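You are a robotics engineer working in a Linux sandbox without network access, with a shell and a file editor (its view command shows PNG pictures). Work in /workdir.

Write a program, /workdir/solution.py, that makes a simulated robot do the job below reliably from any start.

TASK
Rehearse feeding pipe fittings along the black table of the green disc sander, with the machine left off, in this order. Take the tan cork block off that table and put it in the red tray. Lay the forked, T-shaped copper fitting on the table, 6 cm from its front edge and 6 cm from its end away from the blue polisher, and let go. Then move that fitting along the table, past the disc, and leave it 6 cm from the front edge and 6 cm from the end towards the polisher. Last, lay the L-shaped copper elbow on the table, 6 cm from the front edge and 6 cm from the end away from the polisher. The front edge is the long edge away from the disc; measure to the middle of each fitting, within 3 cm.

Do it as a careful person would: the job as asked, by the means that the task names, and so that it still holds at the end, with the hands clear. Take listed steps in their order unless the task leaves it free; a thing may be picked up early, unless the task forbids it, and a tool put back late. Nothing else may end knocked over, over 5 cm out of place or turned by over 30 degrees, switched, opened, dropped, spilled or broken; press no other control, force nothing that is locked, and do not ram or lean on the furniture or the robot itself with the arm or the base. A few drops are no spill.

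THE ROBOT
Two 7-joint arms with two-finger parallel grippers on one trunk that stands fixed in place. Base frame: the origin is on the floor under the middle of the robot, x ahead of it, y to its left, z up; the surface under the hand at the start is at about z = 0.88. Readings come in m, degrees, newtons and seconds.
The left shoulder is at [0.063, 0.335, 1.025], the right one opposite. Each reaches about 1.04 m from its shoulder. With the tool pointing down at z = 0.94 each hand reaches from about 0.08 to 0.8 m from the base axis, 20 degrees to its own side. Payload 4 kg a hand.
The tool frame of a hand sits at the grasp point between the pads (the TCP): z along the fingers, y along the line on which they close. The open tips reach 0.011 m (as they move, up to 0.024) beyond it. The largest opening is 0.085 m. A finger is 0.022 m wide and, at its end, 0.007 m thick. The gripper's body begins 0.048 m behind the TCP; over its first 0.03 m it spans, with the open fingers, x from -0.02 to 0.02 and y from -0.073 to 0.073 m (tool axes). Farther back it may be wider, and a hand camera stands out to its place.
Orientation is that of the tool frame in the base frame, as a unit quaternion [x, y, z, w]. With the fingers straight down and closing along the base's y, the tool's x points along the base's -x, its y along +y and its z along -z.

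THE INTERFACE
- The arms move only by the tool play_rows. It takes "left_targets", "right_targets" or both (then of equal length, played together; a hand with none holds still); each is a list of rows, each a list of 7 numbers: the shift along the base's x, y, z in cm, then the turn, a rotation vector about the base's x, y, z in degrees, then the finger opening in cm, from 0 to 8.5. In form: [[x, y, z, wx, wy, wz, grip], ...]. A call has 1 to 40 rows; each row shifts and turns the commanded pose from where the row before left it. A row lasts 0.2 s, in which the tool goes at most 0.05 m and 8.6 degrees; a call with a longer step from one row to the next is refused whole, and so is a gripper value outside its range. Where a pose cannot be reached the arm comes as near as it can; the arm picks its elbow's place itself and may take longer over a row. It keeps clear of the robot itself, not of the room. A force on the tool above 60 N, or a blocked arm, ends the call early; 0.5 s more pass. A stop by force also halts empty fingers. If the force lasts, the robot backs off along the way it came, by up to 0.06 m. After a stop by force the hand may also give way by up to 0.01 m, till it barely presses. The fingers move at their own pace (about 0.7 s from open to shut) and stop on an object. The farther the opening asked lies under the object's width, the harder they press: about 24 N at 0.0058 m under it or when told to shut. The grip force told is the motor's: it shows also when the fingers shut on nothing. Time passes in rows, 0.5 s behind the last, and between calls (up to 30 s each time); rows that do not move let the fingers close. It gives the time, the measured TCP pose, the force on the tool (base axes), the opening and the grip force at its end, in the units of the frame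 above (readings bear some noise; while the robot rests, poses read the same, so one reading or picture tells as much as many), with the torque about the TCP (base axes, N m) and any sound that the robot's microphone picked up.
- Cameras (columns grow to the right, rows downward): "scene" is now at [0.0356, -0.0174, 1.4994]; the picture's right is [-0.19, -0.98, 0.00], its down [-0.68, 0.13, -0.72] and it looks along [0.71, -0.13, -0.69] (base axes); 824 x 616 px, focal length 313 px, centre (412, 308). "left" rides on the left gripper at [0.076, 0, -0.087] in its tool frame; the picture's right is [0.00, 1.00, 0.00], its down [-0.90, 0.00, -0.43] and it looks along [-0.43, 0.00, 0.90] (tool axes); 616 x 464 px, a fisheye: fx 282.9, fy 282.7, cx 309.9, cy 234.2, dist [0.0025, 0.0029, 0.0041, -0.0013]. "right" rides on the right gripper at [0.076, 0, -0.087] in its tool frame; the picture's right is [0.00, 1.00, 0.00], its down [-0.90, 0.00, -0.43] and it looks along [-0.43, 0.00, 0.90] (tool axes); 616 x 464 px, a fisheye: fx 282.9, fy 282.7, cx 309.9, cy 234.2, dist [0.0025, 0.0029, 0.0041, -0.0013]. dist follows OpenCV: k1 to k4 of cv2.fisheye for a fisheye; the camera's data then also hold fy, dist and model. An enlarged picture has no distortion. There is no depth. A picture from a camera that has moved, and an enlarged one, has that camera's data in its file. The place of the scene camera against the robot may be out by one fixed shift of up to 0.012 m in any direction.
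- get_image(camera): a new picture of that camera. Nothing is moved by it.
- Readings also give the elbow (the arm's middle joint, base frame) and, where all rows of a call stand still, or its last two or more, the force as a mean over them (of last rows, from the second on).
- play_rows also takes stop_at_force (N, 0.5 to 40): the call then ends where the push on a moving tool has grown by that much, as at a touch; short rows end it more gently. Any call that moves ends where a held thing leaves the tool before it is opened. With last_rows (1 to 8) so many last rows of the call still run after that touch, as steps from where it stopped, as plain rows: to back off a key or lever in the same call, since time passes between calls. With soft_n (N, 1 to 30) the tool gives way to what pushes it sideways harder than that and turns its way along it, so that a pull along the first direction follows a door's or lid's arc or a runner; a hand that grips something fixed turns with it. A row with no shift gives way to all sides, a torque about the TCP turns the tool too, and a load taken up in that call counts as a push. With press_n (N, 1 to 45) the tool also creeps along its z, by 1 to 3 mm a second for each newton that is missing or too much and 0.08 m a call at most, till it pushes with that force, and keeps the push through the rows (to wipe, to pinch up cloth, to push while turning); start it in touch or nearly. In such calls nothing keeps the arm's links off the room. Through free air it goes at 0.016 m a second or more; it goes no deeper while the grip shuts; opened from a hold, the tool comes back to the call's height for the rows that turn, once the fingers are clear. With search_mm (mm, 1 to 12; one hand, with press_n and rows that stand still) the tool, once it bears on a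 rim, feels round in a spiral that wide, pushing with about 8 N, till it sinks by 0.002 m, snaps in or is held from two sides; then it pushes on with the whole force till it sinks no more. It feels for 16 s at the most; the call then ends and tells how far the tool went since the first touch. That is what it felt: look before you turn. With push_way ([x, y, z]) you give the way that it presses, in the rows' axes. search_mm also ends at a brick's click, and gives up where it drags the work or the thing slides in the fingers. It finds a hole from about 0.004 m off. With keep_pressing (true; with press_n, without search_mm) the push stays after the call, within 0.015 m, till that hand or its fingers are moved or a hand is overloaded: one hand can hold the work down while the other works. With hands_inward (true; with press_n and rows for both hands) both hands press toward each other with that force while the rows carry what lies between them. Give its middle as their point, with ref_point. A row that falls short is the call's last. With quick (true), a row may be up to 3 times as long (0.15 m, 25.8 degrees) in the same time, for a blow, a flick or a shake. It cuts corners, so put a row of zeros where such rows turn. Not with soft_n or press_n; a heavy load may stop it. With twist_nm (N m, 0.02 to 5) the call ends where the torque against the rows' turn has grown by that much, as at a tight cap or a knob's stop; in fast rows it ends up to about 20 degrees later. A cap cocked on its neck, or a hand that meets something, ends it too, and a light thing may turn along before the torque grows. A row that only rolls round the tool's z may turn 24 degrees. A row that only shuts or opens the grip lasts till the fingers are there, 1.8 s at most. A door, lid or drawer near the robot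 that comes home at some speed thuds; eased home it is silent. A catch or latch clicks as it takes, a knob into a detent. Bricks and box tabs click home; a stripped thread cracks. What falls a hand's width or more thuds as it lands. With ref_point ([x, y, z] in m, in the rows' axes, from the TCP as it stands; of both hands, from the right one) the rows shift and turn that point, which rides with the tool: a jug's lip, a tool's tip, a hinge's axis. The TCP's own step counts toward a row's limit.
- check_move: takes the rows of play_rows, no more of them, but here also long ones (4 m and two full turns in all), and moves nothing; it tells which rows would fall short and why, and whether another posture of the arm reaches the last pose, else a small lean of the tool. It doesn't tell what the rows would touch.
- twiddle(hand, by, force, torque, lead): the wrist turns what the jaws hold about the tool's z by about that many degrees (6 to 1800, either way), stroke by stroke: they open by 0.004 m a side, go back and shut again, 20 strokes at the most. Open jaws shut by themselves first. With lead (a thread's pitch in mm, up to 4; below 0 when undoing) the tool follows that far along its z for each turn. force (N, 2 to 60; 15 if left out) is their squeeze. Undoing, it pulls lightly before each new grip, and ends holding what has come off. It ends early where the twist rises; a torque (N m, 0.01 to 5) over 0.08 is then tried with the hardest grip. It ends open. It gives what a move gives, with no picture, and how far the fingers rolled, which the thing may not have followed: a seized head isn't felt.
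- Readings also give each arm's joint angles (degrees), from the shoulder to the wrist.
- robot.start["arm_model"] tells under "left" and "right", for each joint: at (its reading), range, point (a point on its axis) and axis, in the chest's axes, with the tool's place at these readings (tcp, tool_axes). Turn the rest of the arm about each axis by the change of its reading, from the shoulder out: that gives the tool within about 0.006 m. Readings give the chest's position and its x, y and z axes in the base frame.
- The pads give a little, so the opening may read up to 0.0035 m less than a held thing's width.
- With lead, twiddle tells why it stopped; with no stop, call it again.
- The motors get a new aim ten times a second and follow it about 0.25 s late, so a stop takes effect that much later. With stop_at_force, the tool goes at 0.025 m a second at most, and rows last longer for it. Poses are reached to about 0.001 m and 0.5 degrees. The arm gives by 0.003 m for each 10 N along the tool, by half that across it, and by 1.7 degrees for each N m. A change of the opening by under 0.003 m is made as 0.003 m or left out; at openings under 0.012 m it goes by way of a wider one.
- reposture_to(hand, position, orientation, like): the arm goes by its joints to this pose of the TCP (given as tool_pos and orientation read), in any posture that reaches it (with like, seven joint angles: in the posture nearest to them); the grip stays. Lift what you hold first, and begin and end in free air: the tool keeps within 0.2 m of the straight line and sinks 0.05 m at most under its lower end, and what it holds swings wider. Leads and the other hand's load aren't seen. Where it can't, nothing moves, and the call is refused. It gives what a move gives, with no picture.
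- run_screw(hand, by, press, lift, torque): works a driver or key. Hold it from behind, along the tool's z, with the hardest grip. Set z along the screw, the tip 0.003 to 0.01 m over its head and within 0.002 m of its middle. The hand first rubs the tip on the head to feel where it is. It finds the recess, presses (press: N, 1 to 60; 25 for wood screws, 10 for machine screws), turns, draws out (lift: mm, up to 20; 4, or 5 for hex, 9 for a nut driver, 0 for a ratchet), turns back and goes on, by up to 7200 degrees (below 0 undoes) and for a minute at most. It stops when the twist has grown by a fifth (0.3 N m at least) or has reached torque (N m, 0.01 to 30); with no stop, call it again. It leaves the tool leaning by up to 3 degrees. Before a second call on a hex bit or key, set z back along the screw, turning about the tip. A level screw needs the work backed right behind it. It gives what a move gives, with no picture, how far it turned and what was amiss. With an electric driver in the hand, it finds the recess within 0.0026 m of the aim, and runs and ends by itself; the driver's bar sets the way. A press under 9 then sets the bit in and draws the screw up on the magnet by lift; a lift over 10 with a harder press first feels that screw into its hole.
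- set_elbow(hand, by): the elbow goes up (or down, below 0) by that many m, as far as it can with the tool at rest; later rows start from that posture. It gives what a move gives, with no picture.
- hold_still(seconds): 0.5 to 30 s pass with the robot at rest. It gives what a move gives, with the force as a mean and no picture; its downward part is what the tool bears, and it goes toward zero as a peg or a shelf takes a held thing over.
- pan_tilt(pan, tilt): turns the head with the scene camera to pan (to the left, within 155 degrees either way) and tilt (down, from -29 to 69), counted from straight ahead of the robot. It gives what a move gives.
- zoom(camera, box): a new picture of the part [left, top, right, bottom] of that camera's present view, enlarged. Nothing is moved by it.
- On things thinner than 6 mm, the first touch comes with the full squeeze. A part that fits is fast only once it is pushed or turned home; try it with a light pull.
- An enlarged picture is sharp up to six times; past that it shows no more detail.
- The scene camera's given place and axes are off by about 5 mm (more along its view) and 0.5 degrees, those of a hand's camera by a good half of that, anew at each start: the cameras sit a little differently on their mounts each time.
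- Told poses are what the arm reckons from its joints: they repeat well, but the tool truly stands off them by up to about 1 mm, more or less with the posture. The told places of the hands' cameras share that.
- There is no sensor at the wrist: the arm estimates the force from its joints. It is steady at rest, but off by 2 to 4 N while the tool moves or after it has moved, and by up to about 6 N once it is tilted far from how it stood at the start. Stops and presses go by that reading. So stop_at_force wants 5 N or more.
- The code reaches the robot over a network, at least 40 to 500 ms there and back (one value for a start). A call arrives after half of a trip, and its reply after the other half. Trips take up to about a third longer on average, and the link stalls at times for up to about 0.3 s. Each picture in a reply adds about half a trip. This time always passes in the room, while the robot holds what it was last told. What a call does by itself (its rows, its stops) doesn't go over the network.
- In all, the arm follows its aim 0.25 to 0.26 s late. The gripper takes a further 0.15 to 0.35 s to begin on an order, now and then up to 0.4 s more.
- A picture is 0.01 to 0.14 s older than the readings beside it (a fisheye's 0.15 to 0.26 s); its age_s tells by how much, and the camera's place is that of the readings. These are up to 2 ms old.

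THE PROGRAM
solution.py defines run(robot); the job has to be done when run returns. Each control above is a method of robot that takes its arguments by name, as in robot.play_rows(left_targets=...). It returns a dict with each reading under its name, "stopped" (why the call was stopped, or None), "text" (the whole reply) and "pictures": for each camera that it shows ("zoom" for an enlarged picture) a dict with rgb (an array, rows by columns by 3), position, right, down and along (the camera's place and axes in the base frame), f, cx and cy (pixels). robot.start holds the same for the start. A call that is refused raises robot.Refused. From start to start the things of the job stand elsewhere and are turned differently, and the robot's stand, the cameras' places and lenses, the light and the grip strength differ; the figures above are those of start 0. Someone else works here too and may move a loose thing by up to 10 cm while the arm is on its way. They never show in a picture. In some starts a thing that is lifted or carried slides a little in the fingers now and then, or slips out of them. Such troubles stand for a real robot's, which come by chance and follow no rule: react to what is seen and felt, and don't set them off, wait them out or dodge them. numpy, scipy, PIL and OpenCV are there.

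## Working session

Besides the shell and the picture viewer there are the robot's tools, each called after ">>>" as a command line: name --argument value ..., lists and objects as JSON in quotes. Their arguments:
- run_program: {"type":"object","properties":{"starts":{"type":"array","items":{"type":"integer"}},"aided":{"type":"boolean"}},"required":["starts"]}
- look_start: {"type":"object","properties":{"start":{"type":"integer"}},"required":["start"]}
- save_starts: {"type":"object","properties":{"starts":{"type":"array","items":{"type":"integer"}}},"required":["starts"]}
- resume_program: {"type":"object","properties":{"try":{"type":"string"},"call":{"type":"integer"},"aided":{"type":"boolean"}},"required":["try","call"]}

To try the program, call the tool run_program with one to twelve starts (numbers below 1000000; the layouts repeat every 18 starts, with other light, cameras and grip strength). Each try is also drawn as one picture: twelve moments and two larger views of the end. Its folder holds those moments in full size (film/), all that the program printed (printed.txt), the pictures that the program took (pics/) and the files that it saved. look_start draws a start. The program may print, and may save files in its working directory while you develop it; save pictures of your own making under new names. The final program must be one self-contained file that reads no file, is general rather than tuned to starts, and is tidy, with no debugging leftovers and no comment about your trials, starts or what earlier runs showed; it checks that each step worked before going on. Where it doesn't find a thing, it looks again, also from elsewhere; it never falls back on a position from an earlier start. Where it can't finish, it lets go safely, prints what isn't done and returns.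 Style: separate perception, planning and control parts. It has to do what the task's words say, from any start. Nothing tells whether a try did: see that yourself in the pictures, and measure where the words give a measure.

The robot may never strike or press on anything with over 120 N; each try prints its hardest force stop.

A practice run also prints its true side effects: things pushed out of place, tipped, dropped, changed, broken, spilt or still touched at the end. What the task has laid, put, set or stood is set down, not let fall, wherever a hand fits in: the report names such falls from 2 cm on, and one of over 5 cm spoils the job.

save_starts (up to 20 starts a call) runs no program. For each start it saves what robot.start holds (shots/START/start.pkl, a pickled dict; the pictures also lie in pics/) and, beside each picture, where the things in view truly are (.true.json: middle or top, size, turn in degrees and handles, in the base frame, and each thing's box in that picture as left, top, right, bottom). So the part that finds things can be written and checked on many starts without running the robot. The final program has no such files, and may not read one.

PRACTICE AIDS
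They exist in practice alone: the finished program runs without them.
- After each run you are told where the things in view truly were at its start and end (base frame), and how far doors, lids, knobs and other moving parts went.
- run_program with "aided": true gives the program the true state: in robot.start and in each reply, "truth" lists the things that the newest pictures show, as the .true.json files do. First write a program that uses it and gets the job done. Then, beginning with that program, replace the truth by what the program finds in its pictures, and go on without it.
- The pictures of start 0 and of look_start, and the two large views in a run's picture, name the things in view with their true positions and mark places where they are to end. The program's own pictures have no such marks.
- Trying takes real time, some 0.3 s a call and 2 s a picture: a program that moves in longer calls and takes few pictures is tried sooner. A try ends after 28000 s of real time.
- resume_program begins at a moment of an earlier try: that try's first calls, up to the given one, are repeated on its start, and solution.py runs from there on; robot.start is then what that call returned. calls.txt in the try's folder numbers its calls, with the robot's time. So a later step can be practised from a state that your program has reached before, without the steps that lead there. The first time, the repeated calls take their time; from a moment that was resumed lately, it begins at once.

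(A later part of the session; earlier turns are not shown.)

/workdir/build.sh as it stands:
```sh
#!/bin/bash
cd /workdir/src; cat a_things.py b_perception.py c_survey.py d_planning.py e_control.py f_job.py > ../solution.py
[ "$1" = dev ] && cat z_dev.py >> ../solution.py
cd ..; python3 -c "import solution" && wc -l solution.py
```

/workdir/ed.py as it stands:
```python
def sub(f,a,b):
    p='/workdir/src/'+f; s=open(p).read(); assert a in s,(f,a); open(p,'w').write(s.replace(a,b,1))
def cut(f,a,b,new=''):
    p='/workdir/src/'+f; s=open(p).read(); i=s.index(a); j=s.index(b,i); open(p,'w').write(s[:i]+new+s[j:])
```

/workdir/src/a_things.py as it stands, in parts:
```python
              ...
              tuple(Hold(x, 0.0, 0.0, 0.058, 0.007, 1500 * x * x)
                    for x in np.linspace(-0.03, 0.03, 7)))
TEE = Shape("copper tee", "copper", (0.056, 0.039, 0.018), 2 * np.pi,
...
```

View /workdir/pics/a.png

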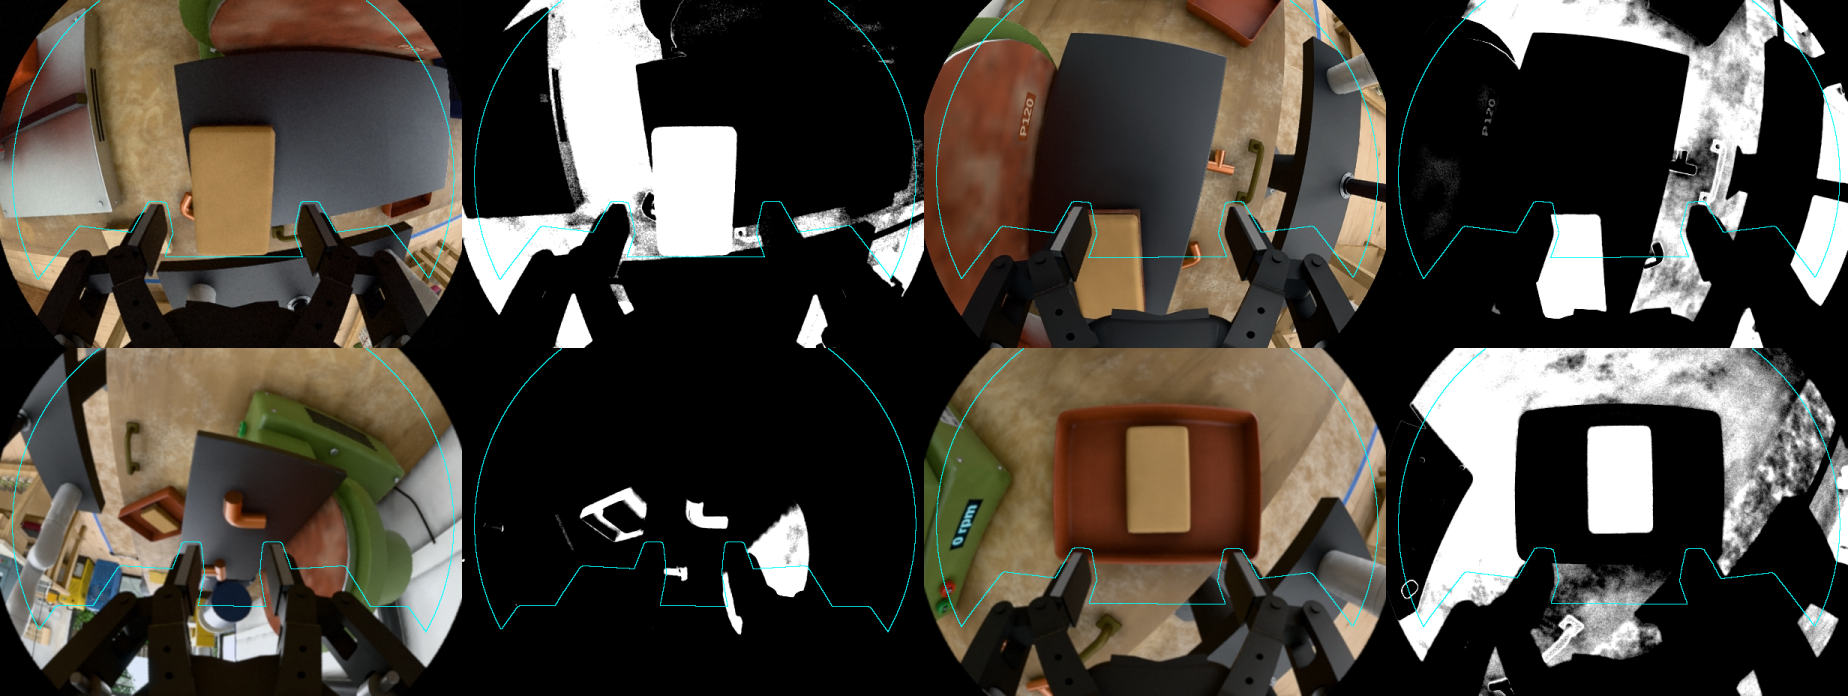

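```bash
cd /workdir; grep -h "SEE head copper.*z0.880" runs/009*/log.txt runs/010*/log.txt | awk '{ if ($10>0.42 && ($12>40||$12<-40||$13>40||$13<-40)) print }' | cut -c1-120; python3 - <<'EOF'
from ed import *
sub('a_things.py','''for x in np.linspace(-0.03, 0.03, 7)))''','''for x in np.linspace(-0.03, 0.03, 7)), least_shown=0.55)''')
EOF
./build.sh dev
```

```text
    SEE head copper tee z0.880 (0.796 0.329 124) score 0.55 err 246 266 yaw -176 (true [0.55, 0.063, 1.089] tilt 0)
    SEE head copper tee z0.880 (0.750 0.260 221) score 0.47 err 250 245 yaw -94 (true [0.5, 0.015, 1.089] tilt 0)
    SEE head copper elbow z0.880 (0.741 0.270 3) score 0.56 err 235 86 yaw -22 (true [0.506, 0.184, 1.089] tilt 0)
    SEE head copper tee z0.880 (0.734 0.255 316) score 0.55 err 229 246 yaw 14 (true [0.505, 0.009, 1.089] tilt 0)
    SEE head copper elbow z0.880 (0.738 0.286 192) score 0.52 err 238 105 yaw -29 (true [0.5, 0.181, 1.089] tilt 0)
    SEE head copper elbow z0.880 (0.801 0.191 347) score 0.45 err 247 58 yaw -38 (true [0.554, 0.133, 1.089] tilt 0)
    SEE head copper tee z0.880 (0.752 0.207 126) score 0.56 err 252 242 yaw 7 (true [0.5, -0.035, 1.089] tilt 0)
    SEE head copper elbow z0.880 (0.733 0.220 154) score 0.61 err 231 78 yaw 33 (true [0.502, 0.142, 1.089] tilt 0)
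    SEE head copper tee z0.880 (0.802 0.276 124) score 0.61 err 250 260 yaw -72 (true [0.552, 0.016, 1.089] tilt 0)
    SEE head copper elbow z0.880 (0.802 0.210 335) score 0.51 err 247 75 yaw -147 (true [0.555, 0.135, 1.089] tilt 0)
1285 solution.py
```

>>> run_program --starts '[100,101,102,103,104,105,106,107,108,109,110,111]' --aided true

```text
start 100: the program ran to its end; ended at 178 s after 92 calls; force stops 0; side effects: none; picture: runs/011_start100/film.png
truly, at the start (base frame, m): cork sanding block middle [0.582, 0.052, 1.094], turned 18.0 degrees; red knob tray middle [0.378, -0.311, 0.897], turned -91.0 degrees; copper tee middle [0.454, 0.05, 0.889], turned -107.0 degrees; sander table top [0.56, 0.15, 1.08], turned -90.0 degrees; copper elbow middle [0.351, 0.276, 0.889], turned -56.0 degrees; sanding disc middle [0.651, 0.15, 1.1], turned to 0.0 degrees (shut 0.0, open 360.0); dull salvaged pull middle [0.396, 0.043, 0.9], turned -92.0 degrees; disc sander start button middle [0.553, 0.232, 0.93], slid to -0.0 (shut 0.0, open 0.003); disc sander stop button middle [0.553, 0.188, 0.93], slid to -0.0 (shut 0.0, open 0.003); polisher switch middle [0.555, -0.32, 0.933], turned to -25.0 degrees (shut -25.0, open 25.0)
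truly, at the end (base frame, m): cork sanding block middle [0.381, -0.307, 0.898], turned 89.0 degrees; red knob tray middle [0.378, -0.311, 0.897], turned -91.0 degrees; copper tee middle [0.553, 0.068, 1.089], turned -57.0 degrees; sander table top [0.56, 0.15, 1.08], turned -90.0 degrees; copper elbow middle [0.553, 0.239, 1.089], turned -139.0 degrees; oak offcut middle [0.378, 0.493, 0.891], turned -89.0 degrees; tan tack cloth middle [0.432, -0.647, 0.883], its own corners [[0.339, -0.736, 0.883], [0.516, -0.741, 0.883], [0.523, -0.564, 0.883], [0.346, -0.559, 0.884]], 100% lying open
truly, parts that move: sanding disc turns from 0 (shut) to 360 (open) degrees: 0 at the start, 0 to 0 on the way, 0 at the end; disc sander start button slides from 0 (shut) to 3 (open) mm: -0 at the start, -0 to -0 on the way, -0 at the end; disc sander stop button slides from 0 (shut) to 3 (open) mm: -0 at the start, -0 to -0 on the way, -0 at the end; polisher switch turns from -25 (shut) to 25 (open) degrees: -25 at the start, -25 to -25 on the way, -25 at the end; polishing mop turns from 0 (shut) to 360 (open) degrees: 0 at the start, 0 to 0 on the way, 0 at the end; clamps drawer slides from 0 (shut) to 306 (open) mm: 0 at the start, 0 to 0 on the way, 0 at the end; spanners drawer slides from 0 (shut) to 306 (open) mm: 0 at the start, 0 to 0 on the way, 0 at the end

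start 101: the program ran to its end; ended at 163 s after 88 calls; force stops 0; side effects: none; picture: runs/011_start101/film.png
truly, at the start (base frame, m): cork sanding block middle [0.516, -0.017, 1.094], turned 158.0 degrees; red knob tray middle [0.371, -0.212, 0.897], turned 165.0 degrees; copper tee middle [0.289, 0.276, 0.889], turned 20.0 degrees; sander table top [0.51, 0.1, 1.08], turned -90.0 degrees; copper elbow middle [0.372, 0.137, 0.889], turned 35.0 degrees; sanding disc middle [0.601, 0.1, 1.1], turned to 0.0 degrees (shut 0.0, open 360.0); disc sander start button middle [0.503, 0.182, 0.93], slid to -0.0 (shut 0.0, open 0.003); disc sander stop button middle [0.503, 0.138, 0.93], slid to -0.0 (shut 0.0, open 0.003); dull salvaged pull middle [0.309, 0.027, 0.9], turned -92.0 degrees; oak offcut middle [0.328, 0.443, 0.891], turned -89.0 degrees; polisher switch middle [0.505, -0.37, 0.933], turned to -25.0 degrees (shut -25.0, open 25.0)
truly, at the end (base frame, m): cork sanding block middle [0.373, -0.217, 0.898], turned 165.0 degrees; red knob tray middle [0.371, -0.212, 0.897], turned 165.0 degrees; copper tee middle [0.502, 0.013, 1.089], turned 105.0 degrees; sander table top [0.51, 0.1, 1.08], turned -90.0 degrees; copper elbow middle [0.509, 0.184, 1.089], turned 27.0 degrees; oak offcut middle [0.328, 0.443, 0.891], turned -89.0 degrees; tan tack cloth middle [0.382, -0.697, 0.883], its own corners [[0.289, -0.786, 0.883], [0.466, -0.791, 0.883], [0.473, -0.614, 0.883], [0.296, -0.609, 0.884]], 100% lying open; polishing mop middle [0.61, -0.535, 1.07], turned to 0.0 degrees (shut 0.0, open 360.0); hinge borer head middle [0.618, 0.67, 1.154], slid to -0.0 (shut 0.0, open 0.06); hinge borer cup bit middle [0.58, 0.67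, 1.007], turned to 0.0 degrees (shut 0.0, open 360.0); polisher switch middle [0.505, -0.37, 0.933], turned to -25.0 degrees (shut -25.0, open 25.0)
truly, parts that move: sanding disc turns from 0 (shut) to 360 (open) degrees: 0 at the start, 0 to 0 on the way, 0 at the end; disc sander start button slides from 0 (shut) to 3 (open) mm: -0 at the start, -0 to -0 on the way, -0 at the end; disc sander stop button slides from 0 (shut) to 3 (open) mm: -0 at the start, -0 to -0 on the way, -0 at the end; polisher switch turns from -25 (shut) to 25 (open) degrees: -25 at the start, -25 to -25 on the way, -25 at the end; hinge borer head slides from 0 (shut) to 60 (open) mm: -0 at the start, -0 to -0 on the way, -0 at the end; hinge borer cup bit turns from 0 (shut) to 360 (open) degrees: 0 at the start, 0 to 0 on the way, 0 at the end; polishing mop turns from 0 (shut) to 360 (open) degrees: 0 at the start, 0 to 0 on the way, 0 at the end; clamps drawer slides from 0 (shut) to 306 (open) mm: 0 at the start, 0 to 0 on the way, 0 at the end

start 102: the program ran to its end; ended at 166 s after 90 calls; force stops 0; side effects: none; picture: runs/011_start102/film.png
truly, at the start (base frame, m): cork sanding block middle [0.643, 0.066, 1.094], turned 123.0 degrees; red knob tray middle [0.47, -0.19, 0.897], turned -139.0 degrees; copper tee middle [0.408, 0.163, 0.889], turned 72.0 degrees; sander table top [0.61, 0.05, 1.08], turned -90.0 degrees; copper elbow middle [0.493, 0.146, 0.889], turned -92.0 degrees; dull salvaged pull middle [0.409, 0.021, 0.9], turned -92.0 degrees; sanding disc middle [0.701, 0.05, 1.1], turned to 0.0 degrees (shut 0.0, open 360.0); oak offcut middle [0.428, 0.393, 0.891], turned -89.0 degrees; disc sander start button middle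 [0.603, 0.132, 0.93], slid to -0.0 (shut 0.0, open 0.003)
truly, at the end (base frame, m): cork sanding block middle [0.475, -0.191, 0.898], turned 130.0 degrees; red knob tray middle [0.47, -0.19, 0.897], turned -139.0 degrees; copper tee middle [0.601, -0.024, 1.089], turned 106.0 degrees; sander table top [0.61, 0.05, 1.08], turned -90.0 degrees; copper elbow middle [0.603, 0.137, 1.089], turned -79.0 degrees; oak offcut middle [0.428, 0.393, 0.891], turned -89.0 degrees
truly, parts that move: sanding disc turns from 0 (shut) to 360 (open) degrees: 0 at the start, 0 to 0 on the way, -0 at the end; disc sander start button slides from 0 (shut) to 3 (open) mm: -0 at the start, -0 to -0 on the way, -0 at the end; disc sander stop button slides from 0 (shut) to 3 (open) mm: -0 at the start, -0 to -0 on the way, -0 at the end; polisher switch turns from -25 (shut) to 25 (open) degrees: -25 at the start, -25 to -25 on the way, -25 at the end; clamps drawer slides from 0 (shut) to 306 (open) mm: 0 at the start, 0 to 0 on the way, 0 at the end; spanners drawer slides from 0 (shut) to 306 (open) mm: 0 at the start, 0 to 0 on the way, 0 at the end; hinge borer head slides from 0 (shut) to 60 (open) mm: -0 at the start, -0 to -0 on the way, -0 at the end; hinge borer cup bit turns from 0 (shut) to 360 (open) degrees: 0 at the start, 0 to 0 on the way, 0 at the end

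start 103: the program ran to its end; ended at 150 s after 87 calls; force stops 0; side effects: none; picture: runs/011_start103/film.png
truly, at the start (base frame, m): cork sanding block middle [0.543, 0.125, 1.094], turned -158.0 degrees; red knob tray middle [0.424, -0.075, 0.897], turned 8.0 degrees; copper tee middle [0.42, 0.148, 0.889], turned 32.0 degrees; sander table top [0.56, 0.1, 1.08], turned -90.0 degrees; copper elbow middle [0.368, 0.301, 0.889], turned 62.0 degrees; polisher switch middle [0.555, -0.37, 0.933], turned to -25.0 degrees (shut -25.0, open 25.0); polishing mop middle [0.66, -0.535, 1.07], turned to 0.0 degrees (shut 0.0, open 360.0); dull salvaged pull middle [0.359, 0.096, 0.9], turned -92.0 degrees; sanding disc middle [0.651, 0.1, 1.1], turned to 0.0 degrees (shut 0.0, open 360.0); disc sander start button middle [0.553, 0.182, 0.93], slid to -0.0 (shut 0.0, open 0.003); disc sander stop button middle [0.553, 0.138, 0.93], slid to -0.0 (shut 0.0, open 0.003); oak offcut middle [0.378, 0.443, 0.891], turned -89.0 degrees; tan tack cloth middle [0.432, -0.697, 0.883], its own corners [[0.339, -0.786, 0.883], [0.516, -0.791, 0.883], [0.523, -0.614, 0.883], [0.346, -0.609, 0.884]], 100% lying open
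truly, at the end (base frame, m): cork sanding block middle [0.421, -0.075, 0.898], turned 157.0 degrees; red knob tray middle [0.424, -0.075, 0.897], turned 8.0 degrees; copper tee middle [0.553, 0.015, 1.089], turned 29.0 degrees; sander table top [0.56, 0.1, 1.08], turned -90.0 degrees; copper elbow middle [0.559, 0.184, 1.089], turned 41.0 degrees; oak offcut middle [0.378, 0.443, 0.891], turned -89.0 degrees; tan tack cloth middle [0.432, -0.697, 0.883], its own corners [[0.339, -0.786, 0.883], [0.516, -0.791, 0.883], [0.523, -0.614, 0.883], [0.346, -0.609, 0.884]], 100% lying open
truly, parts that move: polisher switch turns from -25 (shut) to 25 (open) degrees: -25 at the start, -25 to -25 on the way, -25 at the end; polishing mop turns from 0 (shut) to 360 (open) degrees: 0 at the start, 0 to 0 on the way, 0 at the end; sanding disc turns from 0 (shut) to 360 (open) degrees: 0 at the start, 0 to 0 on the way, 0 at the end; disc sander start button slides from 0 (shut) to 3 (open) mm: -0 at the start, -0 to -0 on the way, -0 at the end; disc sander stop button slides from 0 (shut) to 3 (open) mm: -0 at the start, -0 to -0 on the way, -0 at the end; clamps drawer slides from 0 (shut) to 306 (open) mm: 0 at the start, 0 to 0 on the way, 0 at the end; spanners drawer slides from 0 (shut) to 306 (open) mm: 0 at the start, 0 to 0 on the way, 0 at the end

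start 104: the program ran to its end; ended at 171 s after 93 calls; force stops 0; side effects: none; picture: runs/011_start104/film.png
truly, at the start (base frame, m): cork sanding block middle [0.573, 0.047, 1.094], turned 179.0 degrees; red knob tray middle [0.406, -0.388, 0.897], turned -78.0 degrees; copper tee middle [0.436, -0.021, 0.889], turned 26.0 degrees; sander table top [0.56, 0.05, 1.08], turned -90.0 degrees; copper elbow middle [0.34, 0.244, 0.889], turned 21.0 degrees; sanding disc middle [0.651, 0.05, 1.1], turned to 0.0 degrees (shut 0.0, open 360.0); dull salvaged pull middle [0.359, -0.13, 0.9], turned -92.0 degrees; disc sander start button middle [0.553, 0.132, 0.93], slid to -0.0 (shut 0.0, open 0.003); disc sander stop button middle [0.553, 0.088, 0.93], slid to -0.0 (shut 0.0, open 0.003)
truly, at the end (base frame, m): cork sanding block middle [0.411, -0.384, 0.898], turned 102.0 degrees; red knob tray middle [0.406, -0.388, 0.897], turned -78.0 degrees; copper tee middle [0.552, -0.038, 1.089], turned 30.0 degrees; sander table top [0.56, 0.05, 1.08], turned -90.0 degrees; copper elbow middle [0.555, 0.129, 1.089], turned 26.0 degrees; oak offcut middle [0.378, 0.393, 0.891], turned -89.0 degrees; tan tack cloth middle [0.432, -0.747, 0.883], its own corners [[0.339, -0.836, 0.883], [0.516, -0.841, 0.883], [0.523, -0.664, 0.883], [0.346, -0.659, 0.884]], 100% lying open; polisher switch middle [0.555, -0.42, 0.933], turned to -25.0 degrees (shut -25.0, open 25.0)
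truly, parts that move: sanding disc turns from 0 (shut) to 360 (open) degrees: 0 at the start, 0 to 0 on the way, 0 at the end; disc sander start button slides from 0 (shut) to 3 (open) mm: -0 at the start, -0 to -0 on the way, -0 at the end; disc sander stop button slides from 0 (shut) to 3 (open) mm: -0 at the start, -0 to -0 on the way, -0 at the end; polisher switch turns from -25 (shut) to 25 (open) degrees: -25 at the start, -25 to -25 on the way, -25 at the end; polishing mop turns from 0 (shut) to 360 (open) degrees: 0 at the start, 0 to 0 on the way, 0 at the end; clamps drawer slides from 0 (shut) to 306 (open) mm: 0 at the start, 0 to 0 on the way, 0 at the end; spanners drawer slides from 0 (shut) to 306 (open) mm: 0 at the start, 0 to 0 on the way, 0 at the end

start 105: the program ran to its end; ended at 166 s after 87 calls; force stops 0; side effects: none; picture: runs/011_start105/film.png
truly, at the start (base frame, m): cork sanding block middle [0.503, -0.051, 1.094], turned -49.0 degrees; red knob tray middle [0.344, -0.417, 0.897], turned 72.0 degrees; copper tee middle [0.3, -0.029, 0.889], turned 120.0 degrees; sander table top [0.51, 0.05, 1.08], turned -90.0 degrees; copper elbow middle [0.397, 0.225, 0.889], turned 134.0 degrees; sanding disc middle [0.601, 0.05, 1.1], turned to 0.0 degrees (shut 0.0, open 360.0); disc sander start button middle [0.503, 0.132, 0.93], slid to -0.0 (shut 0.0, open 0.003); dull salvaged pull middle [0.309, -0.174, 0.9], turned -92.0 degrees; disc sander stop button middle [0.503, 0.088, 0.93], slid to -0.0 (shut 0.0, open 0.003)
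truly, at the end (base frame, m): cork sanding block middle [0.346, -0.415, 0.898], turned -64.0 degrees; red knob tray middle [0.344, -0.417, 0.897], turned 72.0 degrees; copper tee middle [0.505, -0.03, 1.089], turned 120.0 degrees; sander table top [0.51, 0.05, 1.08], turned -90.0 degrees; copper elbow middle [0.506, 0.144, 1.089], turned 121.0 degrees; oak offcut middle [0.328, 0.393, 0.891], turned -89.0 degrees; tan tack cloth middle [0.382, -0.747, 0.883], its own corners [[0.289, -0.836, 0.883], [0.466, -0.841, 0.883], [0.473, -0.664, 0.883], [0.296, -0.659, 0.884]], 100% lying open; hinge borer head middle [0.618, 0.62, 1.154], slid to -0.0 (shut 0.0, open 0.06); polisher switch middle [0.505, -0.42, 0.933], turned to -25.0 degrees (shut -25.0, open 25.0); polishing mop middle [0.61, -0.585, 1.07], turned to 0.0 degrees (shut 0.0, open 360.0); hinge borer cup bit middle [0.58, 0.62, 1.007], turned to 0.0 degrees (shut 0.0, open 360.0); hinge borer switch middle [0.535, 0.775, 0.998], turned to -25.0 degrees (shut -25.0, open 25.0)
truly, parts that move: sanding disc turns from 0 (shut) to 360 (open) degrees: 0 at the start, 0 to 0 on the way, 0 at the end; disc sander start button slides from 0 (shut) to 3 (open) mm: -0 at the start, -0 to -0 on the way, -0 at the end; disc sander stop button slides from 0 (shut) to 3 (open) mm: -0 at the start, -0 to -0 on the way, -0 at the end; hinge borer head slides from 0 (shut) to 60 (open) mm: -0 at the start, -0 to -0 on the way, -0 at the end; hinge borer cup bit turns from 0 (shut) to 360 (open) degrees: 0 at the start, 0 to 0 on the way, 0 at the end; hinge borer switch turns from -25 (shut) to 25 (open) degrees: -25 at the start, -25 to -25 on the way, -25 at the end; polisher switch turns from -25 (shut) to 25 (open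) degrees: -25 at the start, -25 to -25 on the way, -25 at the end; polishing mop turns from 0 (shut) to 360 (open) degrees: 0 at the start, 0 to 0 on the way, 0 at the end

start 106: the program ran to its end; ended at 173 s after 91 calls; force stops 0; side effects: none; picture: runs/011_start106/film.png
truly, at the start (base frame, m): cork sanding block middle [0.56, 0.076, 1.094], turned -171.0 degrees; red knob tray middle [0.417, -0.394, 0.897], turned 34.0 degrees; copper tee middle [0.386, 0.024, 0.889], turned -171.0 degrees; sander table top [0.56, 0.1, 1.08], turned -90.0 degrees; copper elbow middle [0.423, -0.092, 0.889], turned -31.0 degrees; sanding disc middle [0.651, 0.1, 1.1], turned to 0.0 degrees (shut 0.0, open 360.0); dull salvaged pull middle [0.359, -0.129, 0.9], turned -92.0 degrees; disc sander stop button middle [0.553, 0.138, 0.93], slid to -0.0 (shut 0.0, open 0.003); disc sander start button middle [0.553, 0.182, 0.93], slid to -0.0 (shut 0.0, open 0.003)
truly, at the end (base frame, m): cork sanding block middle [0.417, -0.394, 0.898], turned -102.0 degrees; red knob tray middle [0.417, -0.394, 0.897], turned 34.0 degrees; copper tee middle [0.552, 0.014, 1.089], turned -164.0 degrees; sander table top [0.56, 0.1, 1.08], turned -90.0 degrees; copper elbow middle [0.554, 0.18, 1.089], turned -58.0 degrees; oak offcut middle [0.378, 0.443, 0.891], turned -89.0 degrees; tan tack cloth middle [0.432, -0.697, 0.883], its own corners [[0.339, -0.786, 0.883], [0.516, -0.791, 0.883], [0.523, -0.614, 0.883], [0.346, -0.609, 0.884]], 100% lying open
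truly, parts that move: sanding disc turns from 0 (shut) to 360 (open) degrees: 0 at the start, 0 to 0 on the way, 0 at the end; disc sander stop button slides from 0 (shut) to 3 (open) mm: -0 at the start, -0 to -0 on the way, -0 at the end; disc sander start button slides from 0 (shut) to 3 (open) mm: -0 at the start, -0 to -0 on the way, -0 at the end; polisher switch turns from -25 (shut) to 25 (open) degrees: -25 at the start, -25 to -25 on the way, -25 at the end; polishing mop turns from 0 (shut) to 360 (open) degrees: 0 at the start, 0 to 0 on the way, 0 at the end; clamps drawer slides from 0 (shut) to 306 (open) mm: 0 at the start, 0 to 0 on the way, 0 at the end

start 107: the program ran to its end; ended at 158 s after 90 calls; force stops 0; side effects: none; picture: runs/011_start107/film.png
truly, at the start (base frame, m): cork sanding block middle [0.532, 0.167, 1.094], turned -7.0 degrees; red knob tray middle [0.456, -0.225, 0.897], turned 2.0 degrees; copper tee middle [0.449, 0.143, 0.889], turned -170.0 degrees; sander table top [0.56, 0.05, 1.08], turned -90.0 degrees; copper elbow middle [0.438, 0.259, 0.889], turned 143.0 degrees; sanding disc middle [0.651, 0.05, 1.1], turned to 0.0 degrees (shut 0.0, open 360.0); dull salvaged pull middle [0.359, 0.047, 0.9], turned -92.0 degrees; disc sander stop button middle [0.553, 0.088, 0.93], slid to -0.0 (shut 0.0, open 0.003); oak offcut middle [0.378, 0.393, 0.891], turned -89.0 degrees; disc sander start button middle [0.553, 0.132, 0.93], slid to -0.0 (shut 0.0, open 0.003)
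truly, at the end (base frame, m): cork sanding block middle [0.454, -0.224, 0.898], turned -12.0 degrees; red knob tray middle [0.456, -0.225, 0.897], turned 2.0 degrees; copper tee middle [0.551, -0.035, 1.089], turned -167.0 degrees; sander table top [0.56, 0.05, 1.08], turned -90.0 degrees; copper elbow middle [0.553, 0.137, 1.089], turned 136.0 degrees; oak offcut middle [0.378, 0.393, 0.891], turned -89.0 degrees; tan tack cloth middle [0.432, -0.747, 0.883], its own corners [[0.339, -0.836, 0.883], [0.516, -0.841, 0.883], [0.523, -0.664, 0.883], [0.346, -0.659, 0.884]], 100% lying open; polisher switch middle [0.555, -0.42, 0.933], turned to -25.0 degrees (shut -25.0, open 25.0)
truly, parts that move: sanding disc turns from 0 (shut) to 360 (open) degrees: 0 at the start, 0 to 0 on the way, 0 at the end; disc sander stop button slides from 0 (shut) to 3 (open) mm: -0 at the start, -0 to -0 on the way, -0 at the end; disc sander start button slides from 0 (shut) to 3 (open) mm: -0 at the start, -0 to -0 on the way, -0 at the end; polisher switch turns from -25 (shut) to 25 (open) degrees: -25 at the start, -25 to -25 on the way, -25 at the end; clamps drawer slides from 0 (shut) to 306 (open) mm: 0 at the start, 0 to 0 on the way, 0 at the end; polishing mop turns from 0 (shut) to 360 (open) degrees: 0 at the start, 0 to 0 on the way, 0 at the end; spanners drawer slides from 0 (shut) to 306 (open) mm: 0 at the start, 0 to 0 on the way, 0 at the end; hinge borer cup bit turns from 0 (shut) to 360 (open) degrees: 0 at the start, 0 to 0 on the way, 0 at the end

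start 108: the program ran to its end; ended at 180 s after 86 calls; force stops 0; side effects: none; picture: runs/011_start108/film.png
truly, at the start (base frame, m): cork sanding block middle [0.611, 0.119, 1.094], turned 132.0 degrees; red knob tray middle [0.497, -0.351, 0.897], turned -109.0 degrees; copper tee middle [0.388, 0.061, 0.889], turned -34.0 degrees; sander table top [0.61, 0.15, 1.08], turned -90.0 degrees; copper elbow middle [0.399, 0.161, 0.889], turned -157.0 degrees; dull salvaged pull middle [0.409, -0.056, 0.9], turned -92.0 degrees; sanding disc middle [0.701, 0.15, 1.1], turned to 0.0 degrees (shut 0.0, open 360.0); disc sander stop button middle [0.603, 0.188, 0.93], slid to -0.0 (shut 0.0, open 0.003); disc sander start button middle [0.603, 0.232, 0.93], slid to -0.0 (shut 0.0, open 0.003)
truly, at the end (base frame, m): cork sanding block middle [0.494, -0.35, 0.898], turned 116.0 degrees; red knob tray middle [0.498, -0.352, 0.897], turned -109.0 degrees; copper tee middle [0.6, 0.064, 1.089], turned -46.0 degrees; sander table top [0.61, 0.15, 1.08], turned -90.0 degrees; copper elbow middle [0.598, 0.23, 1.089], turned -153.0 degrees; oak offcut middle [0.428, 0.493, 0.891], turned -89.0 degrees; tan tack cloth middle [0.482, -0.647, 0.883], its own corners [[0.389, -0.736, 0.883], [0.566, -0.741, 0.883], [0.573, -0.564, 0.883], [0.396, -0.559, 0.884]], 100% lying open
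truly, parts that move: sanding disc turns from 0 (shut) to 360 (open) degrees: 0 at the start, 0 to 0 on the way, 0 at the end; disc sander stop button slides from 0 (shut) to 3 (open) mm: -0 at the start, -0 to -0 on the way, -0 at the end; disc sander start button slides from 0 (shut) to 3 (open) mm: -0 at the start, -0 to -0 on the way, -0 at the end; polisher switch turns from -25 (shut) to 25 (open) degrees: -25 at the start, -25 to -25 on the way, -25 at the end; polishing mop turns from 0 (shut) to 360 (open) degrees: 0 at the start, 0 to 0 on the way, 0 at the end; clamps drawer slides from 0 (shut) to 306 (open) mm: 0 at the start, 0 to 0 on the way, 0 at the end; spanners drawer slides from 0 (shut) to 306 (open) mm: 0 at the start, 0 to 0 on the way, 0 at the end

start 109: the program ran to its end; ended at 162 s after 90 calls; force stops 0; side effects: none; picture: runs/011_start109/film.png
truly, at the start (base frame, m): cork sanding block middle [0.625, 0.15, 1.094], turned 114.0 degrees; red knob tray middle [0.494, -0.308, 0.897], turned 117.0 degrees; copper tee middle [0.441, 0.154, 0.889], turned 51.0 degrees; sander table top [0.61, 0.1, 1.08], turned -90.0 degrees; copper elbow middle [0.42, 0.24, 0.889], turned 168.0 degrees; dull salvaged pull middle [0.409, 0.024, 0.9], turned -92.0 degrees; sanding disc middle [0.701, 0.1, 1.1], turned to 0.0 degrees (shut 0.0, open 360.0); disc sander start button middle [0.603, 0.182, 0.93], slid to -0.0 (shut 0.0, open 0.003); disc sander stop button middle [0.603, 0.138, 0.93], slid to -0.0 (shut 0.0, open 0.003)
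truly, at the end (base frame, m): cork sanding block middle [0.491, -0.313, 0.898], turned 117.0 degrees; red knob tray middle [0.494, -0.308, 0.897], turned 117.0 degrees; copper tee middle [0.603, 0.011, 1.089], turned 44.0 degrees; sander table top [0.61, 0.1, 1.08], turned -90.0 degrees; copper elbow middle [0.597, 0.182, 1.089], turned -164.0 degrees; oak offcut middle [0.428, 0.443, 0.891], turned -89.0 degrees; tan tack cloth middle [0.482, -0.697, 0.883], its own corners [[0.389, -0.786, 0.883], [0.566, -0.791, 0.883], [0.573, -0.614, 0.883], [0.396, -0.609, 0.884]], 100% lying open
truly, parts that move: sanding disc turns from 0 (shut) to 360 (open) degrees: 0 at the start, 0 to 0 on the way, 0 at the end; disc sander start button slides from 0 (shut) to 3 (open) mm: -0 at the start, -0 to -0 on the way, -0 at the end; disc sander stop button slides from 0 (shut) to 3 (open) mm: -0 at the start, -0 to -0 on the way, -0 at the end; polisher switch turns from -25 (shut) to 25 (open) degrees: -25 at the start, -25 to -25 on the way, -25 at the end; polishing mop turns from 0 (shut) to 360 (open) degrees: 0 at the start, 0 to 0 on the way, 0 at the end; clamps drawer slides from 0 (shut) to 306 (open) mm: 0 at the start, 0 to 0 on the way, 0 at the end; spanners drawer slides from 0 (shut) to 306 (open) mm: 0 at the start, 0 to 0 on the way, 0 at the end

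start 110: the program ran to its end; ended at 155 s after 90 calls; force stops 0; side effects: none; picture: runs/011_start110/film.png
truly, at the start (base frame, m): cork sanding block middle [0.584, 0.147, 1.094], turned -119.0 degrees; red knob tray middle [0.492, -0.154, 0.897], turned 120.0 degrees; copper tee middle [0.419, 0.187, 0.889], turned -12.0 degrees; sander table top [0.61, 0.1, 1.08], turned -90.0 degrees; copper elbow middle [0.501, 0.28, 0.889], turned 100.0 degrees; dull salvaged pull middle [0.409, 0.044, 0.9], turned -92.0 degrees; sanding disc middle [0.701, 0.1, 1.1], turned to 0.0 degrees (shut 0.0, open 360.0); disc sander start button middle [0.603, 0.182, 0.93], slid to -0.0 (shut 0.0, open 0.003)
truly, at the end (base frame, m): cork sanding block middle [0.491, -0.155, 0.898], turned -107.0 degrees; red knob tray middle [0.492, -0.154, 0.897], turned 119.0 degrees; copper tee middle [0.601, 0.01, 1.089], turned -45.0 degrees; sander table top [0.61, 0.1, 1.08], turned -90.0 degrees; copper elbow middle [0.603, 0.184, 1.089], turned 108.0 degrees; oak offcut middle [0.428, 0.443, 0.891], turned -89.0 degrees; tan tack cloth middle [0.482, -0.697, 0.883], its own corners [[0.389, -0.786, 0.883], [0.566, -0.791, 0.883], [0.573, -0.614, 0.883], [0.396, -0.609, 0.884]], 100% lying open
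truly, parts that move: sanding disc turns from 0 (shut) to 360 (open) degrees: 0 at the start, 0 to 0 on the way, 0 at the end; disc sander start button slides from 0 (shut) to 3 (open) mm: -0 at the start, -0 to -0 on the way, -0 at the end; disc sander stop button slides from 0 (shut) to 3 (open) mm: -0 at the start, -0 to -0 on the way, -0 at the end; polisher switch turns from -25 (shut) to 25 (open) degrees: -25 at the start, -25 to -25 on the way, -25 at the end; polishing mop turns from 0 (shut) to 360 (open) degrees: 0 at the start, 0 to 0 on the way, 0 at the end; clamps drawer slides from 0 (shut) to 306 (open) mm: 0 at the start, 0 to 0 on the way, 0 at the end; spanners drawer slides from 0 (shut) to 306 (open) mm: 0 at the start, 0 to 0 on the way, 0 at the end; hinge borer cup bit turns from 0 (shut) to 360 (open) degrees: 0 at the start, 0 to 0 on the way, 0 at the end

start 111: the program ran to its end; ended at 160 s after 87 calls; force stops 0; side effects: none; picture: runs/011_start111/film.png
truly, at the start (base frame, m): cork sanding block middle [0.614, -0.003, 1.094], turned 8.0 degrees; red knob tray middle [0.468, -0.296, 0.897], turned -90.0 degrees; copper tee middle [0.488, 0.048, 0.889], turned -22.0 degrees; sander table top [0.61, 0.05, 1.08], turned -90.0 degrees; copper elbow middle [0.513, 0.26, 0.889], turned -133.0 degrees; dull salvaged pull middle [0.409, -0.017, 0.9], turned -92.0 degrees; sanding disc middle [0.701, 0.05, 1.1], turned to 0.0 degrees (shut 0.0, open 360.0); disc sander start button middle [0.603, 0.132, 0.93], slid to -0.0 (shut 0.0, open 0.003); disc sander stop button middle [0.603, 0.088, 0.93], slid to -0.0 (shut 0.0, open 0.003); oak offcut middle [0.428, 0.393, 0.891], turned -89.0 degrees
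truly, at the end (base frame, m): cork sanding block middle [0.468, -0.293, 0.898], turned 46.0 degrees; red knob tray middle [0.468, -0.296, 0.897], turned -89.0 degrees; copper tee middle [0.599, -0.03, 1.089], turned 0.0 degrees; sander table top [0.61, 0.05, 1.08], turned -90.0 degrees; copper elbow middle [0.598, 0.138, 1.089], turned -139.0 degrees; oak offcut middle [0.428, 0.393, 0.891], turned -89.0 degrees
truly, parts that move: sanding disc turns from 0 (shut) to 360 (open) degrees: 0 at the start, 0 to 0 on the way, 0 at the end; disc sander start button slides from 0 (shut) to 3 (open) mm: -0 at the start, -0 to -0 on the way, -0 at the end; disc sander stop button slides from 0 (shut) to 3 (open) mm: -0 at the start, -0 to -0 on the way, -0 at the end; polisher switch turns from -25 (shut) to 25 (open) degrees: -25 at the start, -25 to -25 on the way, -25 at the end; polishing mop turns from 0 (shut) to 360 (open) degrees: 0 at the start, 0 to 0 on the way, 0 at the end; clamps drawer slides from 0 (shut) to 306 (open) mm: 0 at the start, 0 to 0 on the way, 0 at the end; spanners drawer slides from 0 (shut) to 306 (open) mm: 0 at the start, 0 to 0 on the way, 0 at the end; hinge borer cup bit turns from 0 (shut) to 360 (open) degrees: 0 at the start, 0 to 0 on the way, 0 at the end
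```

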